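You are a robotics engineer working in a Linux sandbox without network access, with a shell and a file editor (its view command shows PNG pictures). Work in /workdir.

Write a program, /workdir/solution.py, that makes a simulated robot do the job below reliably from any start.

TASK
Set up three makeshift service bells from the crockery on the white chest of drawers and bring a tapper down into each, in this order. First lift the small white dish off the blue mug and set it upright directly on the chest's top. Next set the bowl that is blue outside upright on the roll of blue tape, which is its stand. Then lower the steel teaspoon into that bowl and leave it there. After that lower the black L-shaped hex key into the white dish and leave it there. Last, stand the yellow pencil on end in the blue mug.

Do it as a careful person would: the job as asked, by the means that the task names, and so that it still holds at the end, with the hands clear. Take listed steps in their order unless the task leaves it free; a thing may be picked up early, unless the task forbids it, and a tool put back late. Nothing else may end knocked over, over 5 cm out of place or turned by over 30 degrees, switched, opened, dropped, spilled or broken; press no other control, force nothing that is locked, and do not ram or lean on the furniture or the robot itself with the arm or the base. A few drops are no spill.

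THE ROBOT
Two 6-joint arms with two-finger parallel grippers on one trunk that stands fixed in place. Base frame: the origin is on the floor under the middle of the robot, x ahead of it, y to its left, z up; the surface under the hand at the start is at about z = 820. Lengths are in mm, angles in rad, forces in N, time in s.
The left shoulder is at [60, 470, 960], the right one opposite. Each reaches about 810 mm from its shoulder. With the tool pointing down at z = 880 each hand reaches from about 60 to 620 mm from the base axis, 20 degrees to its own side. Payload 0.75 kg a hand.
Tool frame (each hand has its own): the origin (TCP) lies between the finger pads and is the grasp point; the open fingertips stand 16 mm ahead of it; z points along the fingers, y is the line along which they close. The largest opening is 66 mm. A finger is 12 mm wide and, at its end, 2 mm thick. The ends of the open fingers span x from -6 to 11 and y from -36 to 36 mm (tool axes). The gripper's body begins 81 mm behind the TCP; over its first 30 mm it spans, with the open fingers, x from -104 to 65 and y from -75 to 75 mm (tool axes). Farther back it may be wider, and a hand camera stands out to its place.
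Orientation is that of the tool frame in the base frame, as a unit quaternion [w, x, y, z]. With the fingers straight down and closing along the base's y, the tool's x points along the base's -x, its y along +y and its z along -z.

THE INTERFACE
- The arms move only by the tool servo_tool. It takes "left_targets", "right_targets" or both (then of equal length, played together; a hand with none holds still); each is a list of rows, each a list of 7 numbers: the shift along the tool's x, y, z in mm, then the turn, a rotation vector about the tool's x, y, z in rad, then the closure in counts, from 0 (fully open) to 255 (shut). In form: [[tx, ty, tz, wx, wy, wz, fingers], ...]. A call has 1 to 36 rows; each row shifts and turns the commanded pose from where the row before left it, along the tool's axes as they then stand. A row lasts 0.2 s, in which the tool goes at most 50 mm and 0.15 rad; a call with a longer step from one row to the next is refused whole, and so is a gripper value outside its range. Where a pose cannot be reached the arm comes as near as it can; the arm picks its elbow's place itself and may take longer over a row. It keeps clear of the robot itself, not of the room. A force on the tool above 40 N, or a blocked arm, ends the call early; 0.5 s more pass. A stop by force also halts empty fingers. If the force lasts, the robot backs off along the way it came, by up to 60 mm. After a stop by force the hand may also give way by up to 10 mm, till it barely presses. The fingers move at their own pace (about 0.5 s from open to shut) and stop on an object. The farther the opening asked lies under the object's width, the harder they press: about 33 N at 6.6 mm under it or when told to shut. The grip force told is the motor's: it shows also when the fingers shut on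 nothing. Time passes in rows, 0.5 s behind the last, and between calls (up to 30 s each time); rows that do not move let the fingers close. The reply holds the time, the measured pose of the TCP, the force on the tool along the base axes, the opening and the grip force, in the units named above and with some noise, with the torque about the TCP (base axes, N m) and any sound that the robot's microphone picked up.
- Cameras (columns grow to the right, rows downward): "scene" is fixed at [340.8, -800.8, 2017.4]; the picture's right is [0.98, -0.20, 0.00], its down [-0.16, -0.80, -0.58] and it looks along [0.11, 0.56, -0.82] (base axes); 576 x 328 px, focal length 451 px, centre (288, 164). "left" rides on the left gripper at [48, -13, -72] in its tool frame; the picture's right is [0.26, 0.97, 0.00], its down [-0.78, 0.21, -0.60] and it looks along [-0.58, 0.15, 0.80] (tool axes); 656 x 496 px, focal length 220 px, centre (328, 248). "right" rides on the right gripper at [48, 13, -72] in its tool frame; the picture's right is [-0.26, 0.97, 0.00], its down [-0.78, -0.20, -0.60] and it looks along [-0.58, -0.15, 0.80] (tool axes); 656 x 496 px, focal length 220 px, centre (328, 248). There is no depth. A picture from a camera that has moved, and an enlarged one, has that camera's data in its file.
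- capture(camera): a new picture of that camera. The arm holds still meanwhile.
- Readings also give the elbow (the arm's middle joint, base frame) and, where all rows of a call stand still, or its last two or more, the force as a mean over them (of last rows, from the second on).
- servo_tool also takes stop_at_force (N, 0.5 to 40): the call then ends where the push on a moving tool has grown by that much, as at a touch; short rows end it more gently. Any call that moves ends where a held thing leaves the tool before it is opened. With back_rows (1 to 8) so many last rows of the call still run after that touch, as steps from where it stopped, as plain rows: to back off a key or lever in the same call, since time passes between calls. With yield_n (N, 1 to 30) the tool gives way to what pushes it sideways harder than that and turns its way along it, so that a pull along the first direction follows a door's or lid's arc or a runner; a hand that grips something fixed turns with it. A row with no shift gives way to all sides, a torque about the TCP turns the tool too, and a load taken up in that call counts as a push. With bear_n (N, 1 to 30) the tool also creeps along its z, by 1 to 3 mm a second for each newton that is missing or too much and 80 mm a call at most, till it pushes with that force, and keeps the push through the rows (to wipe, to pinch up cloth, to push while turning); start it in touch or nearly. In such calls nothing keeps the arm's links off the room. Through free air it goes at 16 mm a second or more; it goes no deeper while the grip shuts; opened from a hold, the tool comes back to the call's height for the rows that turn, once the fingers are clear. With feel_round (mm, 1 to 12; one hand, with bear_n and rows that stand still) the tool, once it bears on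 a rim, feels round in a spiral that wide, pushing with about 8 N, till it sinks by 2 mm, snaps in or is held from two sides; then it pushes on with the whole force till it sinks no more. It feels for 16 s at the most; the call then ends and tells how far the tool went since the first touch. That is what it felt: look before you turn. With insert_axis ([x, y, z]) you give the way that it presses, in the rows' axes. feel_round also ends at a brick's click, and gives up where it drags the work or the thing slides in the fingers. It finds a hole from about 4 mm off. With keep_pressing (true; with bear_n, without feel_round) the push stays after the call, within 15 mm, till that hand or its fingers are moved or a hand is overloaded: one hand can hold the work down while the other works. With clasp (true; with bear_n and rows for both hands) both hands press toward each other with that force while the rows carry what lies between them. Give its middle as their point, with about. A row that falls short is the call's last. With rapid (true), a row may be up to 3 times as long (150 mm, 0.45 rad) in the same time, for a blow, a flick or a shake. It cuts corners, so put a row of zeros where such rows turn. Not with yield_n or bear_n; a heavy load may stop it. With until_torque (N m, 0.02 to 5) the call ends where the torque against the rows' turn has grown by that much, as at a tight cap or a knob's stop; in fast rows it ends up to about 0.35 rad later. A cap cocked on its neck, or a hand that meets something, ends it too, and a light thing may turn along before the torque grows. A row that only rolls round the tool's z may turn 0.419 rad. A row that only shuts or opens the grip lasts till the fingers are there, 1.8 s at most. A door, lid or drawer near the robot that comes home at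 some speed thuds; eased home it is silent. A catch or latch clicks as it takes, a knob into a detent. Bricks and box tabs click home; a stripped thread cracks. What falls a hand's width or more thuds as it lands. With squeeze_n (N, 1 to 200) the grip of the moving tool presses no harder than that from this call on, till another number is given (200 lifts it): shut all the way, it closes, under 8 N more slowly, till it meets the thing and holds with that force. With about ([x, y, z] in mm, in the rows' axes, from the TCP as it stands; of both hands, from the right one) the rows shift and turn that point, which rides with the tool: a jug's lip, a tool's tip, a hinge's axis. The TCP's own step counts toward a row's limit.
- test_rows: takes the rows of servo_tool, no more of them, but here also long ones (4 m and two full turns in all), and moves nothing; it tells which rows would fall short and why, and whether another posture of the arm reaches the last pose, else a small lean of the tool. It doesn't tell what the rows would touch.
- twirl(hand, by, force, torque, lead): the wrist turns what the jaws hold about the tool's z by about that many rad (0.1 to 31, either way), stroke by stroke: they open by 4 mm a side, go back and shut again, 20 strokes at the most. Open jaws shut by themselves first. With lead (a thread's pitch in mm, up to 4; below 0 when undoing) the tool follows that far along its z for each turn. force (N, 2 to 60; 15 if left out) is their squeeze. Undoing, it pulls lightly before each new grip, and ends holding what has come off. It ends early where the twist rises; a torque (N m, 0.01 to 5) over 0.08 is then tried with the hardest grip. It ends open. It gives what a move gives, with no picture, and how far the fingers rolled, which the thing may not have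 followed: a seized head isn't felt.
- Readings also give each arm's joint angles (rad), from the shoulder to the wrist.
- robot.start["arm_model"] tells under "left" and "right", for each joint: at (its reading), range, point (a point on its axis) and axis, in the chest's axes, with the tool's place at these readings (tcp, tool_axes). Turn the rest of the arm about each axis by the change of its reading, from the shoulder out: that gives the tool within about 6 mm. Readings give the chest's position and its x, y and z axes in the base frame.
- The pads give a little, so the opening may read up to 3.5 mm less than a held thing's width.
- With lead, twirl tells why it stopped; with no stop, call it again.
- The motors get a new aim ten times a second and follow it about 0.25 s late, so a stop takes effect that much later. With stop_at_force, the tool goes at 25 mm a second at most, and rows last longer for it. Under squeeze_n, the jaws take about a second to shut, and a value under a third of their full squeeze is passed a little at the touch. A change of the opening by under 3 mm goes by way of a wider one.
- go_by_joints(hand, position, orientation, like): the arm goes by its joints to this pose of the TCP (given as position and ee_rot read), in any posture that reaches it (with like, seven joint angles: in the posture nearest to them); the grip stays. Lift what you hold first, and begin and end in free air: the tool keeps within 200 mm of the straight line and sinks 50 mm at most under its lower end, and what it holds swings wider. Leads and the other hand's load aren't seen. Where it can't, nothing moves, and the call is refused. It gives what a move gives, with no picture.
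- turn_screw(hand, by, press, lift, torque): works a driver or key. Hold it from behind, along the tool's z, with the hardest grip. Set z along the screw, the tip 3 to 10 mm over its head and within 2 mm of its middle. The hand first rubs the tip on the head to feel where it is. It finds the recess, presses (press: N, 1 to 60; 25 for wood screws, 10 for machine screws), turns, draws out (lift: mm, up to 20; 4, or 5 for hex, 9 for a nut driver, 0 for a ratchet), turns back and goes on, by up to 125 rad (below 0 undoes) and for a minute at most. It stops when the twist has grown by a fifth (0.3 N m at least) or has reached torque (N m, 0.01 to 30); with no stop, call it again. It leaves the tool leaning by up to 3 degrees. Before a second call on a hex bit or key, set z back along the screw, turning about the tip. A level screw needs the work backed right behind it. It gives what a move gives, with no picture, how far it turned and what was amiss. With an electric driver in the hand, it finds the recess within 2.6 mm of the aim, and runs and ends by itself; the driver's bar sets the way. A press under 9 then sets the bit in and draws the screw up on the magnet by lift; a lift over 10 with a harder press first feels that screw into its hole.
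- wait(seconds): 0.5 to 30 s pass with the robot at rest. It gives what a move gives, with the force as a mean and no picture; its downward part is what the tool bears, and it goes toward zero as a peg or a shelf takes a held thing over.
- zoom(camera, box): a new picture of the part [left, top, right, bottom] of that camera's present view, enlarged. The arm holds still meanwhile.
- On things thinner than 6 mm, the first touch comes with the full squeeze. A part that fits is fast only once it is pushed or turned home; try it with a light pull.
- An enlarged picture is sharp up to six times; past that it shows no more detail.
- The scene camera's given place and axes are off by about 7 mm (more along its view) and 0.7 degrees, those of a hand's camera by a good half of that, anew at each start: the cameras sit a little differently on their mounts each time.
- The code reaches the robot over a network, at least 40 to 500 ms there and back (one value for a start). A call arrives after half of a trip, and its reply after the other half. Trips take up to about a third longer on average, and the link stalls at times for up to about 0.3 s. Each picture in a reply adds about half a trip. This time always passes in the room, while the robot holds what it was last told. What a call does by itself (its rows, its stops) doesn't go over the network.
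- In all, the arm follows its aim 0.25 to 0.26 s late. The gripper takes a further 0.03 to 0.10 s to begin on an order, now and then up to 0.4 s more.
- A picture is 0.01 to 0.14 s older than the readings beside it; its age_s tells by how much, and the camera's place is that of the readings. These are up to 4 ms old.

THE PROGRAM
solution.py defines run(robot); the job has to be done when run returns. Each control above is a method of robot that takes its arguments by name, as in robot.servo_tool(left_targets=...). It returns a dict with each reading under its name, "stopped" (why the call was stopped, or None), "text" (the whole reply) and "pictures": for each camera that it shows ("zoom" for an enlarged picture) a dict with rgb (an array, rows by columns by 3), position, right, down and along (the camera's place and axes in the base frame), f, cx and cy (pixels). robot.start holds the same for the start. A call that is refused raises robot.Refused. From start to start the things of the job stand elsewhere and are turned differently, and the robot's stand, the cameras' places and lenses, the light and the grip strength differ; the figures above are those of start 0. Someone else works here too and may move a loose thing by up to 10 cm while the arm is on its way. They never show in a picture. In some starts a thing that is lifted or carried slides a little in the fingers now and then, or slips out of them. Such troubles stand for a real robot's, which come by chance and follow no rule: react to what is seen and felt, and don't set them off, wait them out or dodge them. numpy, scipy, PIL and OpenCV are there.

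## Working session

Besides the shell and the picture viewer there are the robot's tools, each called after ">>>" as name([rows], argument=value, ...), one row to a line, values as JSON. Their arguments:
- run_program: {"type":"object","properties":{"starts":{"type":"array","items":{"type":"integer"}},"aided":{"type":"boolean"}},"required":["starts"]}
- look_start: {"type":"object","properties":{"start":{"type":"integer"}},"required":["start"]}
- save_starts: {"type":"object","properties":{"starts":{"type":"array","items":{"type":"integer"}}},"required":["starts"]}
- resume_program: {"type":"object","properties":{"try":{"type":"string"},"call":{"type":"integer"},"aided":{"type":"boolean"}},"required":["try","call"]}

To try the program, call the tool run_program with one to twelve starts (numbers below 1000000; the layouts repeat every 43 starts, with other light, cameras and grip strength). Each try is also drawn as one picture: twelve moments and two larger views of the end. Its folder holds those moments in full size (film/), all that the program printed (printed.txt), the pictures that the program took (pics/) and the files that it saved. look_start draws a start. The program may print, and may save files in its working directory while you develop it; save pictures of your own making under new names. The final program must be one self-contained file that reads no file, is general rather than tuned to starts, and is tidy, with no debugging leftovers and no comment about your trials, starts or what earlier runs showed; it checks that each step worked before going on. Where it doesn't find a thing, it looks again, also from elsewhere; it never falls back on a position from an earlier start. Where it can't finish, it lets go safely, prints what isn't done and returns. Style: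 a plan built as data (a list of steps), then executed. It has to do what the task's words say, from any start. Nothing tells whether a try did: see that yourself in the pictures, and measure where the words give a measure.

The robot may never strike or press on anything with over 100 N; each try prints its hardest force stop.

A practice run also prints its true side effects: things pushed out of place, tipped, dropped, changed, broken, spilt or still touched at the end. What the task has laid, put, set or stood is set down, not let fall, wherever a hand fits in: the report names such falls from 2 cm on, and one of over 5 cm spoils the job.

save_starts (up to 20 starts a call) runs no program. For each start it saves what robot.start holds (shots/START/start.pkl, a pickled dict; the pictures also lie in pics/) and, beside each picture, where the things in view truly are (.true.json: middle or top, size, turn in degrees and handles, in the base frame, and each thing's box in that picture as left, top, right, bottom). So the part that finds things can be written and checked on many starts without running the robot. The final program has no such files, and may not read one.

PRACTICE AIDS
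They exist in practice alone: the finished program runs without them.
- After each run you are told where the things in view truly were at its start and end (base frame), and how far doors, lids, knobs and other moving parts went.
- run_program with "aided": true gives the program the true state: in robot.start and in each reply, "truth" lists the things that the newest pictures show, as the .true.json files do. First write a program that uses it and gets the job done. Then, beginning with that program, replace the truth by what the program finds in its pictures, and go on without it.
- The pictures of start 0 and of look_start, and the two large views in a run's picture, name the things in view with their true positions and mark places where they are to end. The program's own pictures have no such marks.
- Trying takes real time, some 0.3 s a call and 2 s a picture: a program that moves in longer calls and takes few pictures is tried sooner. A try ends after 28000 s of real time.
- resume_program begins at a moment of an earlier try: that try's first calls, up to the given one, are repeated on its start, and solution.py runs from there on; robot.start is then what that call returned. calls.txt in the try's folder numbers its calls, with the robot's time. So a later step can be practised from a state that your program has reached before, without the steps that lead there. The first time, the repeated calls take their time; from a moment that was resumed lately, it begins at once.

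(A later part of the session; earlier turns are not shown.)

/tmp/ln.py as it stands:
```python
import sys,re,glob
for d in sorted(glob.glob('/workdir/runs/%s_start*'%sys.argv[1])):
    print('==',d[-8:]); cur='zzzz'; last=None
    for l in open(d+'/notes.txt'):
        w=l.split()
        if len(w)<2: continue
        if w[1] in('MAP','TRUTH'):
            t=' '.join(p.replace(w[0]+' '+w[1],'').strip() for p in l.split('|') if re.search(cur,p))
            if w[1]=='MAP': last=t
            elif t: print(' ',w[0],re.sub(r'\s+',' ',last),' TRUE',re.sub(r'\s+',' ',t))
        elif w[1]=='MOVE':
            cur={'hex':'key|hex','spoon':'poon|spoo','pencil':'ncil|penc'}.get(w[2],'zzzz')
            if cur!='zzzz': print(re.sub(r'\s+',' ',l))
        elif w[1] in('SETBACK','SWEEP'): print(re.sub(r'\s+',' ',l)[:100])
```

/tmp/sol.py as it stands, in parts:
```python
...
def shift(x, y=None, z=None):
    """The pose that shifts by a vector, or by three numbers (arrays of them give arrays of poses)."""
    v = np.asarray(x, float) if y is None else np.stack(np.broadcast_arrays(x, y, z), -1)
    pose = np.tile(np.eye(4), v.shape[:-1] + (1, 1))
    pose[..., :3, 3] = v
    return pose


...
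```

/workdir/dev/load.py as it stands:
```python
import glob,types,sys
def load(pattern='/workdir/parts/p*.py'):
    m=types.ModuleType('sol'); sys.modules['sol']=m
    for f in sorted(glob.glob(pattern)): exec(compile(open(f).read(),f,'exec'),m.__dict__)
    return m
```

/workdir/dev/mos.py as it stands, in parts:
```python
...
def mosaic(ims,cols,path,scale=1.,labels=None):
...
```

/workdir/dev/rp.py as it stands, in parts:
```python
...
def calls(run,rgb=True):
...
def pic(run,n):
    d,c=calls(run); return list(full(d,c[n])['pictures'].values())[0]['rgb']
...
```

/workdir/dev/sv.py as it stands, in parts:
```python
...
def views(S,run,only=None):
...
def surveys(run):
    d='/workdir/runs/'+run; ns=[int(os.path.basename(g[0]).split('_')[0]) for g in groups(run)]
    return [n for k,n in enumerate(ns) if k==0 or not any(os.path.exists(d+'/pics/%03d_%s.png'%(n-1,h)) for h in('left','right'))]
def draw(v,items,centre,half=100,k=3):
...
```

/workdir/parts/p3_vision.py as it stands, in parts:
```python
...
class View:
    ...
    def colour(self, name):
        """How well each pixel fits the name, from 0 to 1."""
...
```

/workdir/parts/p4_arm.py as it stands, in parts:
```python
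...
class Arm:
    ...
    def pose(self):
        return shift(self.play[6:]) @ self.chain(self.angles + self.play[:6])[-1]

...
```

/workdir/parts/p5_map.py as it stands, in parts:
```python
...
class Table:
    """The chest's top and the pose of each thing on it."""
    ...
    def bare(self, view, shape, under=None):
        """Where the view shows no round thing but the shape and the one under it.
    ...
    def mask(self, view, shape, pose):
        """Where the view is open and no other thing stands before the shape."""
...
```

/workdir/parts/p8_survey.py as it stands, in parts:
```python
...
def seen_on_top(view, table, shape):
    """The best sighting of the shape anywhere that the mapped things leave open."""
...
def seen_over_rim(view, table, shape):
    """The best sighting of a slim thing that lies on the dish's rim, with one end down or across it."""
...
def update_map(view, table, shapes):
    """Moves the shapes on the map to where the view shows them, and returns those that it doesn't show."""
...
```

>>> run_program(starts=[7,10,21,23,24], aided=true)

```text
start 7: the program ran to its end; ended at 587 s after 300 calls; force stops 0; side effects: none; picture: runs/033_start7/film.png
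truly, at the start (base frame, mm): small dish middle [590.0, -40.0, 926.0], turned 90.0 degrees; white chest top top [511.0, 200.0, 820.0], turned -90.0 degrees; cereal bowl middle [650.0, 110.0, 854.0], turned 90.0 degrees; masking tape middle [631.0, 390.0, 832.0], turned -126.0 degrees; teaspoon middle [361.0, 185.0, 827.0], turned -163.0 degrees; hex key middle [360.0, 297.0, 822.0], turned -67.0 degrees; pencil middle [504.0, -32.0, 824.0], turned 87.0 degrees; mug middle [590.0, -22.0, 867.0], turned 90.0 degrees
truly, at the end (base frame, mm): small dish middle [365.0, 29.0, 831.0], turned 70.0 degrees; white chest top top [511.0, 200.0, 820.0], turned -90.0 degrees; cereal bowl middle [627.0, 389.0, 870.0], turned 134.0 degrees; masking tape middle [627.0, 389.0, 832.0], turned -126.0 degrees; teaspoon middle [650.0, 401.0, 882.0], turned -149.0 degrees; hex key middle [366.0, 40.0, 838.0], turned -90.0 degrees; pencil middle [504.0, -32.0, 824.0], turned 87.0 degrees; mug middle [591.0, -24.0, 867.0], turned 87.0 degrees
truly, parts that move: top white chest drawer slides from 0 (shut) to 343 (open) mm: 0 at the start, 0 to 0 on the way, 0 at the end; second white chest drawer slides from 0 (shut) to 343 (open) mm: 0 at the start, 0 to 0 on the way, 0 at the end
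The three bells are set up, each with its tapper.

start 10: the program ran to its end; ended at 649 s after 300 calls; force stops 0; side effects: none; picture: runs/033_start10/film.png
truly, at the start (base frame, mm): small dish middle [564.0, -40.0, 926.0], turned 90.0 degrees; white chest top top [511.0, 200.0, 820.0], turned -90.0 degrees; cereal bowl middle [624.0, 110.0, 854.0], turned 90.0 degrees; masking tape middle [670.0, 377.0, 832.0], turned -178.0 degrees; teaspoon middle [366.0, 266.0, 827.0], turned -82.0 degrees; hex key middle [563.0, 280.0, 822.0], turned 75.0 degrees; pencil middle [396.0, 100.0, 824.0], turned -25.0 degrees; mug middle [564.0, -22.0, 867.0], turned 90.0 degrees
truly, at the end (base frame, mm): small dish middle [370.0, 26.0, 831.0], turned 88.0 degrees; white chest top top [511.0, 200.0, 820.0], turned -90.0 degrees; cereal bowl middle [661.0, 376.0, 871.0], turned 122.0 degrees; masking tape middle [661.0, 376.0, 832.0], turned -179.0 degrees; teaspoon middle [687.0, 379.0, 884.0], turned -163.0 degrees; hex key middle [362.0, 84.0, 826.0], turned -69.0 degrees; pencil middle [437.0, 130.0, 824.0], turned -22.0 degrees; mug middle [565.0, -23.0, 867.0], turned 89.0 degrees
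truly, parts that move: top white chest drawer slides from 0 (shut) to 343 (open) mm: 0 at the start, 0 to 0 on the way, 0 at the end; second white chest drawer slides from 0 (shut) to 343 (open) mm: 0 at the start, 0 to 0 on the way, 0 at the end
Not done: lower the hex key into the dish.

start 21: the program ran to its end; ended at 964 s after 394 calls; force stops 0; side effects: teaspoon was dropped, not set down; teaspoon was let fall 8 cm into its place; picture: runs/033_start21/film.png
truly, at the start (base frame, mm): small dish middle [470.0, -103.0, 926.0], turned 90.0 degrees; white chest top top [511.0, 200.0, 820.0], turned -90.0 degrees; cereal bowl middle [530.0, 47.0, 854.0], turned 90.0 degrees; masking tape middle [649.0, 213.0, 832.0], turned 178.0 degrees; teaspoon middle [363.0, 220.0, 827.0], turned -26.0 degrees; hex key middle [344.0, 348.0, 822.0], turned -22.0 degrees; pencil middle [362.0, 26.0, 824.0], turned 157.0 degrees; mug middle [470.0, -85.0, 867.0], turned 90.0 degrees; lid middle [470.0, 487.0, 1030.0], turned -110.0 degrees; water bottle middle [470.0, 487.0, 926.0], turned -110.0 degrees
truly, at the end (base frame, mm): small dish middle [354.0, -100.0, 831.0], turned 101.0 degrees; white chest top top [511.0, 200.0, 820.0], turned -90.0 degrees; cereal bowl middle [647.0, 216.0, 871.0], turned 87.0 degrees; masking tape middle [647.0, 216.0, 832.0], turned 177.0 degrees; teaspoon middle [383.0, -75.0, 840.0], turned 12.0 degrees; hex key middle [350.0, -89.0, 839.0], turned -61.0 degrees; pencil middle [650.0, 216.0, 909.0], turned 150.0 degrees; mug middle [470.0, -85.0, 867.0], turned 90.0 degrees
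truly, parts that move: top white chest drawer slides from 0 (shut) to 343 (open) mm: 0 at the start, 0 to 0 on the way, 0 at the end; second white chest drawer slides from 0 (shut) to 343 (open) mm: 0 at the start, 0 to 0 on the way, 0 at the end
Setback: the spoon doesn't show where it was.
The three bells are set up, each with its tapper.

start 23: the program ran to its end; ended at 1089 s after 406 calls; force stops 0; side effects: none; picture: runs/033_start23/film.png
truly, at the start (base frame, mm): small dish middle [470.0, -4.0, 926.0], turned 90.0 degrees; white chest top top [511.0, 300.0, 820.0], turned -90.0 degrees; cereal bowl middle [640.0, 122.0, 854.0], turned 4.0 degrees; masking tape middle [473.0, 343.0, 832.0], turned 161.0 degrees; teaspoon middle [431.0, 138.0, 827.0], turned 9.0 degrees; hex key middle [325.0, 375.0, 822.0], turned -89.0 degrees; pencil middle [400.0, -14.0, 824.0], turned -97.0 degrees; mug middle [470.0, 14.0, 867.0], turned 90.0 degrees; lid middle [470.0, 586.0, 1030.0], turned -110.0 degrees; water bottle middle [470.0, 586.0, 926.0], turned -110.0 degrees
truly, at the end (base frame, mm): small dish middle [368.0, 239.0, 831.0], turned 94.0 degrees; white chest top top [511.0, 300.0, 820.0], turned -90.0 degrees; cereal bowl middle [473.0, 342.0, 871.0], turned 2.0 degrees; masking tape middle [473.0, 342.0, 832.0], turned 161.0 degrees; teaspoon middle [473.0, 314.0, 883.0], turned 90.0 degrees; hex key middle [328.0, 287.0, 825.0], turned -68.0 degrees; pencil middle [400.0, -14.0, 824.0], turned -97.0 degrees; mug middle [470.0, 14.0, 867.0], turned 90.0 degrees
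truly, parts that move: top white chest drawer slides from 0 (shut) to 343 (open) mm: 0 at the start, 0 to 0 on the way, 0 at the end; second white chest drawer slides from 0 (shut) to 343 (open) mm: 0 at the start, 0 to 0 on the way, 0 at the end
Setback: the fingers have no sound grip on the spoon.
Setback: the hex key is not where it was.
Setback: the hex key is not where it was.
Setback: the hex key is not where it was.
Setback: the hex key is not where it was.
Setback: the hex key is not where it was.
Setback: the hex key is not where it was.
Setback: the hex key is not where it was.
Setback: the hex key is not where it was.
Setback: the hex key is not where it was.
Setback: the hex key is not where it was.
Setback: the hex key is not where it was.
Setback: the hex key is not where it was.
Not done: lower the hex key into the dish.

start 24: the program ran to its end; ended at 941 s after 563 calls; force stops 0; side effects: none; picture: runs/033_start24/film.png
truly, at the start (base frame, mm): small dish middle [564.0, -40.0, 926.0], turned 90.0 degrees; white chest top top [511.0, 200.0, 820.0], turned -90.0 degrees; cereal bowl middle [630.0, 128.0, 854.0], turned 92.0 degrees; masking tape middle [645.0, 351.0, 832.0], turned 46.0 degrees; teaspoon middle [332.0, 132.0, 827.0], turned -132.0 degrees; hex key middle [441.0, 254.0, 822.0], turned 3.0 degrees; pencil middle [397.0, -43.0, 824.0], turned -155.0 degrees; mug middle [564.0, -22.0, 867.0], turned 90.0 degrees
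truly, at the end (base frame, mm): small dish middle [390.0, 8.0, 831.0], turned 116.0 degrees; white chest top top [511.0, 200.0, 820.0], turned -90.0 degrees; cereal bowl middle [646.0, 351.0, 870.0], turned 93.0 degrees; masking tape middle [646.0, 351.0, 832.0], turned 46.0 degrees; teaspoon middle [665.0, 334.0, 883.0], turned 135.0 degrees; hex key middle [383.0, 20.0, 838.0], turned -44.0 degrees; pencil middle [397.0, -43.0, 824.0], turned -155.0 degrees; mug middle [564.0, -23.0, 867.0], turned 88.0 degrees
truly, parts that move: top white chest drawer slides from 0 (shut) to 343 (open) mm: 0 at the start, 0 to 0 on the way, 0 at the end; second white chest drawer slides from 0 (shut) to 343 (open) mm: 0 at the start, 0 to 0 on the way, 0 at the end
Setback: the hex key has slipped from the fingers.
Setback: the fingers have no sound grip on the hex key.
Setback: the hex key is not where it was.
The three bells are set up, each with its tapper.
```

```bash
cd /workdir; python /tmp/ln.py 033 | cut -c1-150; cat /tmp/fuzz.txt
```

```text
== _start10
 97 MOVE spoon left 0.3 SPOIL d87 a7 tilt 15 
 112 SETBACK the spoon has slipped from the fingers @ [402 181] z[816 839] y-82 t18 
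  120 spoo [404 172 819] t0  TRUE poon [402 181 827] y-82 t18
 120 MOVE spoon left 0.2 SPOIL d55 a192 tilt 15 
  154 spoo [424 11 834] t9  TRUE poon [419 12 842] y173 t12
 154 MOVE spoon left 0.4 SPOIL d56 a193 tilt 24 
  195 spoo [433 9 833] t9  TRUE poon [428 9 842] y173 t15
 195 MOVE spoon left 0.9 None tilt 24 
  256 spoo [698 385 876] t32  TRUE poon [687 379 884] y-163 t36
 256 MOVE hex key left 0.5 SPOIL d63 a186 tilt 15 
  290 hex [357 86 840] t85  TRUE key [362 84 826] y-69 t86
  295 hex [358 86 840] t85  TRUE key [362 84 826] y-69 t86
  300 hex [358 86 840] t85  TRUE key [362 84 826] y-69 t86
== _start21
 83 MOVE spoon left 2.8 SPOIL d69 a11 tilt 15 
  112 spoo [402 2 819] t0  TRUE poon [354 -38 840] y101 t15
 112 MOVE spoon right 1.9 SPOIL d69 a194 tilt 30 
 117 SETBACK the spoon doesn't show where it was @ [354 -38] z[815 864] y101 t15 
  124 spoo [402 2 819] t0  TRUE poon [354 -38 840] y101 t15
 124 MOVE spoon right 3.2 SPOIL d95 a156 tilt 30 
 128 SETBACK the spoon doesn't show where it was @ [354 -38] z[815 864] y101 t15 
  135 spoo [402 2 819] t0  TRUE poon [354 -38 840] y101 t15
 135 MOVE spoon left 2.1 None tilt 15 
  215 spoo [571 543 819] t0  TRUE poon [354 -38 840] y101 t15
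 215 MOVE spoon left 1.4 None tilt 0 
 220 SETBACK the spoon doesn't show where it was @ [354 -38] z[815 864] y101 t15 
  246 spoo [630 245 879] t35  TRUE poon [354 -38 840] y101 t15
 246 MOVE hex key left 0.3 SPOIL d54 a201 tilt 15 
  292 hex [354 -41 840] t11  TRUE key [369 -43 845] y-70 t10
 292 MOVE hex key right 0.7 SPOIL d71 a9 tilt 11 
  338 hex [ 374 -172 840] t20  TRUE key [ 388 -164 837] y-64 t18
 338 MOVE hex key right 0.3 None tilt 20 
  394 hex [336 -95 836] t15  TRUE key [350 -89 839] y-61 t15
== _start23
 95 MOVE spoon left 0.0 SPOIL d49 a193 tilt 0 
  125 spoo [348 190 840] t14  TRUE poon [347 202 841] y72 t12
 125 MOVE spoon left 0.6 SPOIL d90 a16 tilt 29 
 128 SETBACK the spoon is not where it was @ [347 202] z[820 863] y72 t12 
  134 spoo [342 168 835] t14  TRUE poon [347 202 841] y72 t12
 134 MOVE spoon left 0.0 SPOIL d88 a199 tilt 13 
  162 spoo [353 157 841] t16  TRUE poon [355 177 843] y93 t13
 162 MOVE spoon left 0.1 None tilt 15 
 179 SETBACK the fingers have no sound grip on the spoon @ [351 177] z[821 864] y86 t12 
  186 spoo [353 161 840] t20  TRUE poon [353 177 843] y90 t13
 186 MOVE spoon left 0.1 None tilt 20 
  232 spoo [451 299 879] t39  TRUE poon [473 314 883] y90 t33
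 232 MOVE hex key left 0.2 SPOIL d57 a130 tilt 0 
  265 hex [305 288 842] t150  TRUE key [328 287 825] y-68 t62
 265 MOVE hex key left 0.0 SPOIL d57 a232 tilt 1 
 267 SETBACK the hex key is not where it was @ [328 287] z[794 857] y-68 t62 
  276 hex [304 296 835] t22  TRUE key [328 287 825] y-68 t62
 276 MOVE hex key left 0.4 None tilt 5 
 278 SETBACK the hex key is not where it was @ [328 287] z[794 857] y-68 t62 
  287 hex [308 289 833] t13  TRUE key [328 287 825] y-68 t62
 287 MOVE hex key left 0.7 None tilt 2 
 289 SETBACK the hex key is not where it was @ [328 287] z[794 857] y-68 t62 
  295 hex [320 270 831] t4  TRUE key [328 287 825] y-68 t62
 295 MOVE hex key left 1.4 None tilt 27 
 297 SETBACK the hex key is not where it was @ [328 287] z[794 857] y-68 t62 
  306 hex [306 294 833] t21  TRUE key [328 287 825] y-68 t62
 306 MOVE hex key left 1.1 None tilt 11 
 308 SETBACK the hex key is not where it was @ [328 287] z[794 857] y-68 t62 
  317 hex [301 297 840] t22  TRUE key [328 287 825] y-68 t62
 317 MOVE hex key left 1.0 None tilt 36 
 319 SETBACK the hex key is not where it was @ [328 287] z[794 857] y-68 t62 
  328 hex [308 289 833] t13  TRUE key [328 287 825] y-68 t62
 328 MOVE hex key left 1.2 None tilt 2 
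 330 SETBACK the hex key is not where it was @ [328 287] z[794 857] y-68 t62 
  339 hex [306 294 833] t21  TRUE key [328 287 825] y-68 t62
 339 MOVE hex key left 1.9 None tilt 10 
 341 SETBACK the hex key is not where it was @ [328 287] z[794 857] y-68 t62 
  350 hex [308 289 833] t13  TRUE key [328 287 825] y-68 t62
 350 MOVE hex key left 1.4 None tilt 2 
 352 SETBACK the hex key is not where it was @ [328 287] z[794 857] y-68 t62 
  358 hex [320 270 831] t4  TRUE key [328 287 825] y-68 t62
 358 MOVE hex key left 1.8 None tilt 27 
 362 SETBACK the hex key is not where it was @ [328 287] z[794 857] y-68 t62 
  371 hex [307 293 832] t20  TRUE key [328 287 825] y-68 t62
 371 MOVE hex key left 2.0 None tilt 4 
 373 SETBACK the hex key is not where it was @ [328 287] z[794 857] y-68 t62 
  382 hex [306 293 833] t19  TRUE key [328 287 825] y-68 t62
 382 MOVE hex key left 2.2 None tilt 34 
 384 SETBACK the hex key is not where it was @ [328 287] z[794 857] y-68 t62 
  393 hex [305 294 834] t20  TRUE key [328 287 825] y-68 t62
 393 MOVE hex key left 2.6 None tilt 26 
 397 SETBACK the hex key is not where it was @ [328 287] z[794 857] y-68 t62 
  406 hex [308 289 833] t13  TRUE key [328 287 825] y-68 t62
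== _start24
 104 MOVE spoon left 0.0 SPOIL d81 a14 tilt 0 
  133 spoo [379 120 844] t2  TRUE poon [372 131 839] y134 t14
 133 MOVE spoon left 0.3 SPOIL d82 a197 tilt 0 
 136 SETBACK the spoon is not where it was @ [372 131] z[815 863] y134 t14 
  145 spoo [379 126 839] t19  TRUE poon [372 131 839] y134 t14
 145 MOVE spoon left 1.9 SPOIL d98 a-75 tilt 4 
  175 spoo [323 78 820] t0  TRUE poon [315 69 827] y89 t5
 175 MOVE spoon left 0.1 None tilt 0 
  225 spoo [672 341 879] t33  TRUE poon [665 334 883] y135 t34
 225 MOVE hex key left 0.1 SPOIL d38 a-17 tilt 0 
  259 hex [463 106 841] t155  TRUE key [462 78 843] y19 t154
 259 MOVE hex key left 2.3 SPOIL d55 a9 tilt 10 
  296 hex [472 102 824] t180  TRUE key [462 78 822] y-24 t180
 296 MOVE hex key left 2.7 None tilt 0 
 312 SETBACK the hex key has slipped from the fingers @ [448 72] z[820 825] y-28 t180 
  326 hex [459 95 824] t180  TRUE key [448 72 822] y-28 t180
 326 SWEEP left [477.5 86.1 830.6] [505.5 139.1 830.6] tilt 35 
  359 hex [463 82 839] t156  TRUE key [442 60 822] y-29 t180
 359 MOVE hex key left 1.6 None tilt 6 
 371 SETBACK the fingers have no sound grip on the hex key @ [442 60] z[820 825] y-29 t180 
  379 hex [453 79 838] t163  TRUE key [442 60 822] y-29 t180
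 379 MOVE hex key left 2.0 None tilt 2 
 387 SETBACK the hex key is not where it was @ [442 60] z[820 825] y-29 t180 
  396 hex [454 84 825] t180  TRUE key [442 60 822] y-29 t180
 396 SWEEP left [472.3 74. 830.7] [502.2 126.1 830.7] tilt 35 
  424 hex [452 76 825] t180  TRUE key [439 52 822] y-31 t180
 424 SWEEP left [469.6 65.3 830.8] [502. 115.8 830.8] tilt 35 
  459 hex [447 68 825] t180  TRUE key [434 44 822] y-32 t180
 459 SWEEP left [464.4 56.4 830.8] [498.3 105.8 830.8] tilt 35 
  494 hex [444 60 825] t180  TRUE key [430 37 822] y-34 t180
 494 SWEEP left [427.1 68.4 833.3] [462.2 117.1 833.3] tilt 35 
  519 hex [475 106 825] t180  TRUE key [460 84 822] y-45 t180
 519 MOVE hex key left 0.9 None tilt 30 
  563 hex [398 40 841] t166  TRUE key [383 20 838] y-44 t166
== 3_start7
 93 MOVE spoon left 0.0 SPOIL d65 a197 tilt 0 
  122 spoo [413 37 841] t19  TRUE poon [411 73 843] y-124 t13
 122 MOVE spoon left 0.0 SPOIL d83 a154 tilt 19 
  150 spoo [388 140 820] t0  TRUE poon [382 151 827] y-115 t5
 150 MOVE spoon left 0.0 SPOIL d48 a201 tilt 0 
 155 SETBACK the spoon doesn't show where it was @ [481 169] z[816 839] y-122 t18 
  160 spoo [487 165 819] t0  TRUE poon [481 169 827] y-122 t18
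 160 MOVE spoon left 0.1 None tilt 0 
  205 spoo [658 397 878] t28  TRUE poon [650 401 882] y-149 t34
 205 MOVE hex key left 0.0 SPOIL d69 a161 tilt 0 
  233 hex [327 81 842] t45  TRUE key [336 91 826] y-86 t47
 233 MOVE hex key left 0.8 SPOIL d64 a-9 tilt 14 
  262 hex [364 -43 840] t159  TRUE key [345 -37 838] y-95 t160
 262 MOVE hex key right 0.4 None tilt 21 
  300 hex [386 34 841] t165  TRUE key [366 40 838] y-90 t166
1(1) bowl: bow 6.5
8(8) dish: hex sweep
10(10) pencil: pen sweep
32(0) pencil: pen sweep
33(1) pencil: bow 6.5
46(14) hex key: hex sweep
65(1) bowl: bow 6.8
115(19) hex key: hex sweep | hex 6.5
129(1) hex key: bow 6.5 | hex sweep
133(5) hex key: hex sweep
147(19) tape: hex sweep
151(23) hex key: hex sweep
153(25) hex key: hex sweep
161(1) pencil: bow 6.5
164(4) hex key: hex sweep
```

```bash
cd /workdir && pkill -f tfuzz; awk '$1>=83 && $1<=246' runs/033_start21/notes.txt | grep -v -E "locate|TRUTH|MAP|map mug" | cut -c1-150; python - <<'E'
import sys; sys.path.insert(0,'dev')
from rp import *; from mos import mosaic
run='033_start21'; d,C=calls(run); ims=[];lab=[]
for n,name,kw,r in C[83:150]:
    if name=='capture' and kw['camera']!='scene' or name=='zoom' and 108<n<113: ims.append(pic(run,n)); lab.append(n)
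mosaic(ims[:16],4,'/tmp/m.png',0.6,lab)
E
```

```text
  83 map penc 0.79 hex  1.00 spoo? 0.71 
  83 MOVE spoon left 2.8 SPOIL d69 a11 tilt 15 
  86 find spoon 0.78/1.00/1.96 [ 1.6  7.5 -0.2  0.  -0.   2.3]  @ [363 220] z[820 834] y-26 t0
  89 find spoon 0.78/1.00/1.65 [-0.3 -0.  -0.2 -0.  -0.  -0.9]  @ [363 220] z[820 834] y-26 t0
  92 descend [5.6 0.7] [ 1.  -0.6  0.7 -0.1 -0.   0.4] 
  96 touch [9.7 6.8 4.8 2.6 2.2] 
  98 shut 5.2 [-2.4 -0.4  2.2 -0.   0.   0.2]  @ [364 223] z[820 835] y-27 t2
  98 slide [0. 0. 0.] 841.3643705718133 
 106 descend [23.8  6.3  0.3] [-1.7  0.5  0.3  0.1 -0.   0. ] 
 112 map penc 0.78 hex  1.00 spoo? 0.66 
 112 MOVE spoon right 1.9 SPOIL d69 a194 tilt 30 
 117 find spoon 0.36/0.48/1.21 [-0.9  1.  -0.   0.   0.   3.9]  @ [354 -38] z[815 864] y101 t15
 117 SETBACK the spoon doesn't show where it was  @ [354 -38] z[815 864] y101 t15
 124 map penc 0.78 hex  1.00 spoo 0.79 
 124 MOVE spoon right 3.2 SPOIL d95 a156 tilt 30 
 128 find spoon 0.31/0.52/1.36 [ 6.1  0.8  0.  -0.  -0.   1.5]  @ [354 -38] z[815 864] y101 t15
 128 SETBACK the spoon doesn't show where it was  @ [354 -38] z[815 864] y101 t15
 135 map penc 0.78 hex  1.00 spoo 0.79 
 135 MOVE spoon left 2.1 None tilt 15 
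 140 find spoon 0.57/0.41/1.50 [-11.2  11.8  -0.    0.   -0.   -7. ]  @ [354 -38] z[815 864] y101 t15
 145 find spoon 0.85/0.34/1.50 [-11.6  13.6  -0.    0.   -0.   -0.1]  @ [354 -38] z[815 864] y101 t15
 151 descend [7.3 1.9 0.3] [ 1.2 -0.4  0.3 -0.2 -0.2 -0.1] 
 157 touch [9.3 8.4 7.2 4.4 4.4 4.5 4.1] 
 159 shut 6.6 [ 0.8  0.3  3.6  0.1 -0.2 -0. ]  @ [354 -38] z[815 864] y101 t15
 159 slide [0. 0. 0.] 1114.8875560481065 
 164 find bowl 1.00/0.24/0.90 [-0.2 -0.1 -0.1  0.  -0.   0. ]  @ [354 -38] z[815 864] y101 t15
 167 find bowl 0.99/0.81/0.98 [ 0.1 -0.1  0.  -0.  -0.2  0.3]  @ [354 -38] z[815 864] y101 t15
 180 descend [62.1 38.9 14.1  6.1 -2. ] [-0.6 -0.8 -2.  -0.1  0.2  0.3] 
 187 touch [11.   6.1  4.5  3.4  1.8  1.3  0.5 -0. ] 
 188 release [ 0.1  0.2  0.3 -0.3 -0.5 -0.4]  @ [354 -38] z[815 864] y101 t15
 196 map penc? 0.00 hex  1.00 spoo? 0.43 
 198 LOOKOUT [341.8  39.9 819.9] 
 199 map penc? 0.00 spoo? 0.00 
 201 LOOKOUT [672.4 204.6 879.4] 
 202 map penc? 0.00 spoo? 0.14 
 204 LOOKOUT [481.6 519.6 820. ] 
 205 map penc? 0.00 spoo? 0.52 
 207 LOOKOUT [481.6 309.6 820. ] 
 208 map penc? 0.00 
 210 LOOKOUT [481.6  89.6 820. ] 
 211 map penc? 0.00 
 213 LOOKOUT [ 481.6 -120.4  820. ] 
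 214 map penc? 0.00 
 215 MOVE spoon left 1.4 None tilt 0 
 220 find spoon 0.14/0.86/0.35 [ 2.8  1.1  0.1  0.  -0.  -1.5]  @ [354 -38] z[815 864] y101 t15
 220 SETBACK the spoon doesn't show where it was  @ [354 -38] z[815 864] y101 t15
 228 map penc? 0.00 hex  1.00 spoo? 0.23 
 229 LOOKOUT [341.8  39.9 819.9] 
 230 map penc? 0.00 spoo? 0.34 
 232 LOOKOUT [571.  543.1 820. ] 
 233 map penc? 0.10 spoo? 0.49 
 235 LOOKOUT [481.6 519.6 820. ] 
 236 map penc? 0.00 
 238 LOOKOUT [481.6 309.6 820. ] 
 239 map penc? 0.00 
 241 LOOKOUT [481.6  89.6 820. ] 
 242 map penc? 0.00 
 244 LOOKOUT [ 481.6 -120.4  820. ] 
 245 map penc? 0.00 
 246 MOVE hex key left 0.3 SPOIL d54 a201 tilt 15 
```

View /tmp/m.png

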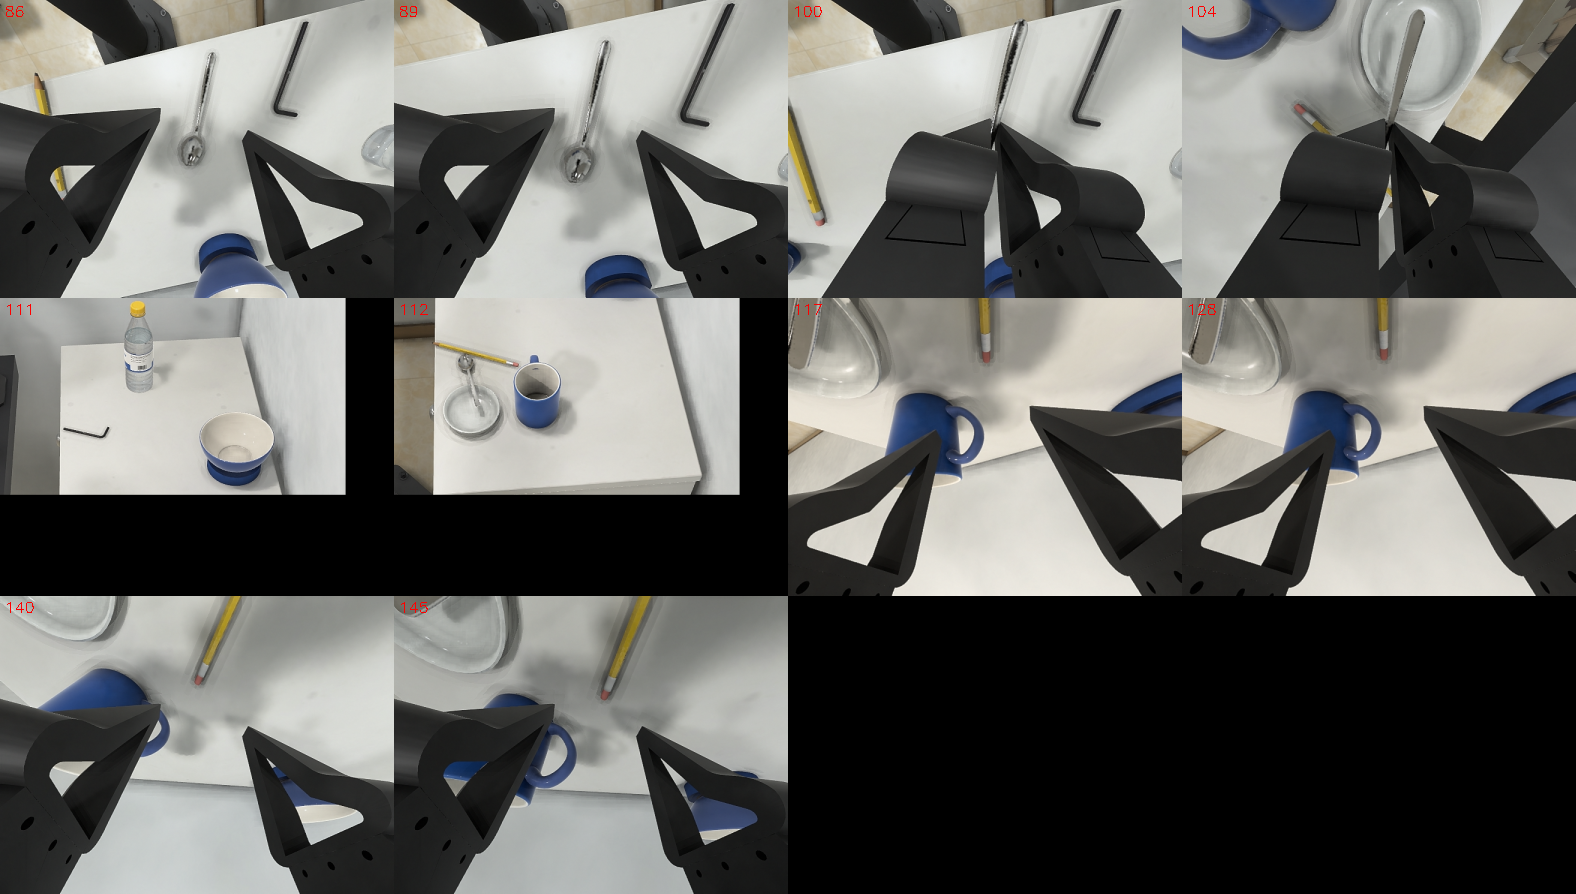

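```bash
cd /workdir && cat > /tmp/e.py <<'E'
import os; os.environ['OMP_NUM_THREADS']='1'; os.environ['OPENBLAS_NUM_THREADS']='1'
import sys; sys.path.insert(0,'/workdir/dev')
from load import load; from sv import *; from mos import mosaic
S=load(); np.set_printoptions(precision=1,suppress=True,linewidth=200); S.note=lambda *a:None; ims=[]
def d(s): return 'none' if s.pose is None else '%.2f/%.2f/%.2f q%.2f %s x%s y%s'%(s.support,s.share,s.colour,s.quality,s.pose[:3,3],s.pose[:3,0],s.pose[:3,1])
run='033_start21'; print(surveys(run)); ns=surveys(run); T=None
for n,v,cam in views(S,run,[ns[3]]):
    T=T or S.Table(cam.top); S.update_map(v,T,S.ROUND_THINGS); S.update_map(v,T,S.SLIM_THINGS[:2])
    if n==ns[0]: continue
    shape=S.SPOON; a=S.seen_over_rim(v,T,shape); c=S.seen_on_top(v,T,shape); print(n,'\n rim',d(a),'\n top',d(c))
    ims.append(draw(v,[(shape,a.pose),(shape,c.pose)],T.things[S.DISH][:3,3]+[30,50,0],100,3.5))
    rgb=v.rgb; v.rgb=(np.dstack([v.colour('steel'),v.colour('steel'),0.5*(1-T.bare(v,shape,S.DISH)*T.mask(v,shape,S.shift(0,0,23)@T.things[S.DISH]))])*255).astype(np.uint8)
    ims.append(draw(v,[(shape,a.pose),(shape,c.pose)],T.things[S.DISH][:3,3]+[30,50,0],100,3.5))
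mosaic(ims,2,'/tmp/m.png')
E
time python /tmp/e.py
```

```text
[4, 46, 99, 134, 148, 160, 225, 261, 309, 361, 416]
134 
 rim 0.72/0.84/0.63 q0.60 [355.  -44.1 841. ] x[-0.2  0.9  0.2] y[-1.  -0.2 -0. ] 
 top 0.66/0.50/0.80 q0.66 [402.2   2.2 820. ] x[-1.   0.2 -0. ] y[-0.2 -1.   0. ]
real	0m21.312s
user	0m21.279s
sys	0m0.660s
```

View /tmp/m.png

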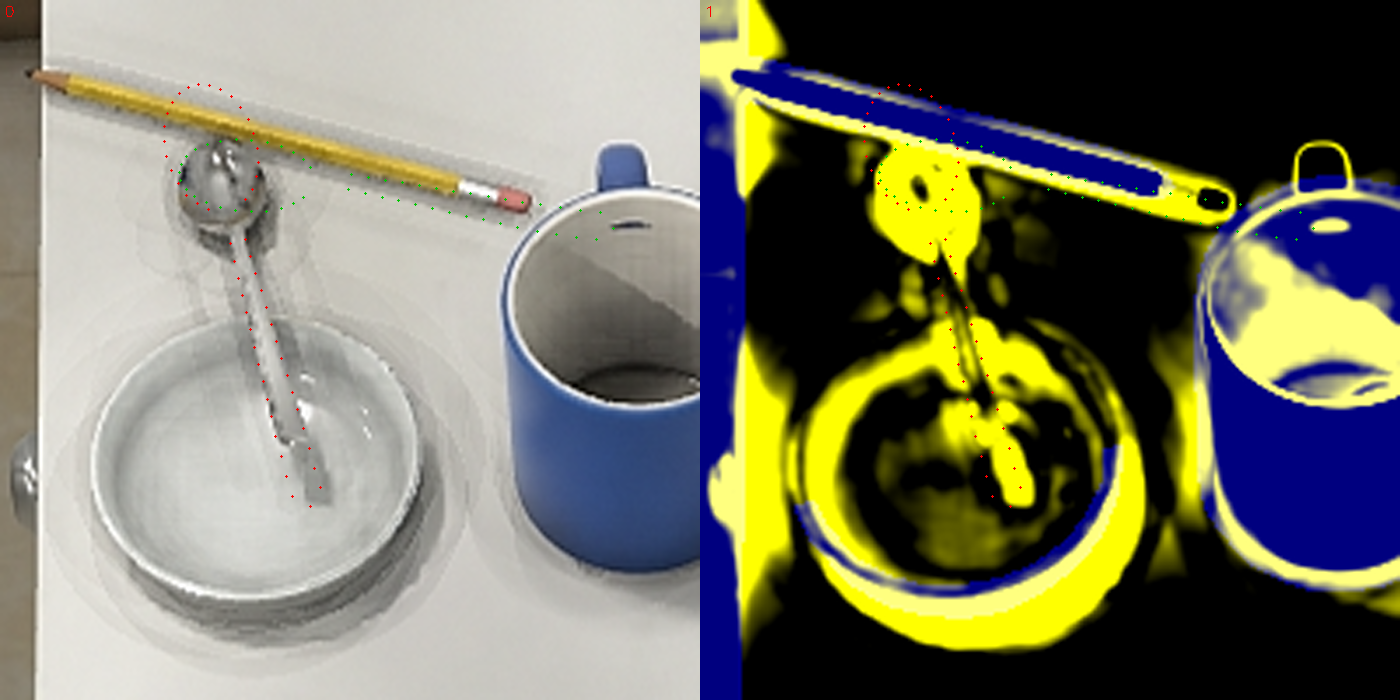

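```bash
cd /workdir && ls -la . parts dev bak && wc -l parts/* && cat solution.py | head -50
```

```text
.:
total 48
drwxr-xr-x  10 agent agent 4096 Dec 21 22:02 .
drwxr-xr-x  22 root  root  4096 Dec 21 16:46 ..
-rw-r--r--   1 agent agent   45 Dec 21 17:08 .gitignore
drwxr-xr-x   8 agent agent 4096 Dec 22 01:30 bak
drwxr-xr-x   3 agent agent 4096 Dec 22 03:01 dev
drwxr-xr-x   2 agent agent 4096 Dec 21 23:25 out
drwxr-xr-x   2 agent agent 4096 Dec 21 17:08 parts
drwxr-xr-x   2 agent agent 4096 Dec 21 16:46 pics
drwxr-xr-x 141 agent agent 4096 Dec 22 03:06 runs
drwxr-xr-x  54 agent agent 4096 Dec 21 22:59 shots
-rw-r--r--   1 agent agent  230 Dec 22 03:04 solution.py
drwxr-xr-x   3 agent agent 4096 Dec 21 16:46 start0

bak:
total 380
drwxr-xr-x  8 agent agent  4096 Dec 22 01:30 .
drwxr-xr-x 10 agent agent  4096 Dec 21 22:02 ..
drwxr-xr-x  2 agent agent  4096 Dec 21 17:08 parts_a
drwxr-xr-x  2 agent agent  4096 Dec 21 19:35 parts_b
drwxr-xr-x  2 agent agent  4096 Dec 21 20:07 parts_c
drwxr-xr-x  2 agent agent  4096 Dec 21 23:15 parts_d
drwxr-xr-x  2 agent agent  4096 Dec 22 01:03 parts_e
drwxr-xr-x  2 agent agent  4096 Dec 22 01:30 parts_f
-rw-r--r--  1 agent agent 82124 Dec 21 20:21 solution_fallback1.py
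-rw-r--r--  1 agent agent 87930 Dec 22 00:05 solution_fallback2.py
-rw-r--r--  1 agent agent 88749 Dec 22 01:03 solution_fallback3.py
-rw-r--r--  1 agent agent 89795 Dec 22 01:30 solution_fallback4.py

dev:
total 144
drwxr-xr-x  3 agent agent 4096 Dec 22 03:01 .
drwxr-xr-x 10 agent agent 4096 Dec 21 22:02 ..
drwxr-xr-x  2 agent agent 4096 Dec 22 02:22 __pycache__
-rw-r--r--  1 agent agent  542 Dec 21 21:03 build.py
-rw-r--r--  1 agent agent  548 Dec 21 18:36 bw.py
-rw-r--r--  1 agent agent 5795 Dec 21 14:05 cal.py
-rw-r--r--  1 agent agent  333 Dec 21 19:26 ed.py
-rw-r--r--  1 agent agent 3816 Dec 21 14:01 exp.py
-rw-r--r--  1 agent agent 1470 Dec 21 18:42 exp_bowl.py
-rw-r--r--  1 agent agent 1515 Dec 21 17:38 exp_dish.py
-rw-r--r--  1 agent agent 1467 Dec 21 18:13 exp_dish2.py
-rw-r--r--  1 agent agent 1604 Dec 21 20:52 exp_far.py
-rw-r--r--  1 agent agent 1803 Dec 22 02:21 exp_lean.py
-rw-r--r--  1 agent agent 1656 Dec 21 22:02 exp_sweep.py
-rw-r--r--  1 agent agent 1503 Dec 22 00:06 exp_touch.py
-rw-r--r--  1 agent agent 2598 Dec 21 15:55 harness.py
-rw-r--r--  1 agent agent 1542 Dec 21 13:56 kin.py
-rw-r--r--  1 agent agent  220 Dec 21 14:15 load.py
-rw-r--r--  1 agent agent 1881 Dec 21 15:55 looks.py
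-rw-r--r--  1 agent agent  614 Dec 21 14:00 mos.py
-rw-r--r--  1 agent agent 1043 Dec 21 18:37 plot.py
-rw-r--r--  1 agent agent 1049 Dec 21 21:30 resume.py
-rw-r--r--  1 agent agent 1443 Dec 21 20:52 rp.py
-rw-r--r--  1 agent agent  639 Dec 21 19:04 rs.py
-rw-r--r--  1 agent agent 1139 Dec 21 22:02 sm.py
-rw-r--r--  1 agent agent  174 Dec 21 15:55 stub.py
-rw-r--r--  1 agent agent  174 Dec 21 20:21 stub_copy.py
-rw-r--r--  1 agent agent 1618 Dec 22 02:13 sv.py
-rw-r--r--  1 agent agent 1933 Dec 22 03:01 tfuzz.py
-rw-r--r--  1 agent agent 1235 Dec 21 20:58 tplan.py
-rw-r--r--  1 agent agent  204 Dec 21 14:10 tr.py
-rw-r--r--  1 agent agent 1336 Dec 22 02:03 treg.py
-rw-r--r--  1 agent agent 2971 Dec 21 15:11 tsurvey.py
-rw-r--r--  1 agent agent 3020 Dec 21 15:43 tsv.py
-rw-r--r--  1 agent agent  728 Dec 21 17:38 v.py

parts:
total 120
drwxr-xr-x  2 agent agent  4096 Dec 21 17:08 .
drwxr-xr-x 10 agent agent  4096 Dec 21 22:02 ..
-rw-r--r--  1 agent agent  3920 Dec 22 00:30 p1_geometry.py
-rw-r--r--  1 agent agent 13326 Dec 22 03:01 p2_shapes.py
-rw-r--r--  1 agent agent 13652 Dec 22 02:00 p3_vision.py
-rw-r--r--  1 agent agent 18131 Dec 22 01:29 p4_arm.py
-rw-r--r--  1 agent agent  4675 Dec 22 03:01 p5_map.py
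-rw-r--r--  1 agent agent 13213 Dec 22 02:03 p6_plan.py
-rw-r--r--  1 agent agent  1180 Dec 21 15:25 p7_steps.py
-rw-r--r--  1 agent agent 11388 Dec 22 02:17 p8_survey.py
-rw-r--r--  1 agent agent 13944 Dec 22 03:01 p9_job.py
  115 parts/p1_geometry.py
  288 parts/p2_shapes.py
  260 parts/p3_vision.py
  361 parts/p4_arm.py
   90 parts/p5_map.py
  266 parts/p6_plan.py
   25 parts/p7_steps.py
  213 parts/p8_survey.py
  293 parts/p9_job.py
 1911 total
import os, sys
os.environ['OMP_NUM_THREADS']='1'; os.environ['OPENBLAS_NUM_THREADS']='1'
sys.path.insert(0,'/workdir/dev')
import harness
import exp_lean
def run(robot): harness.main(robot,exp_lean.patch({"spoon":3,"hex key":2}))
```

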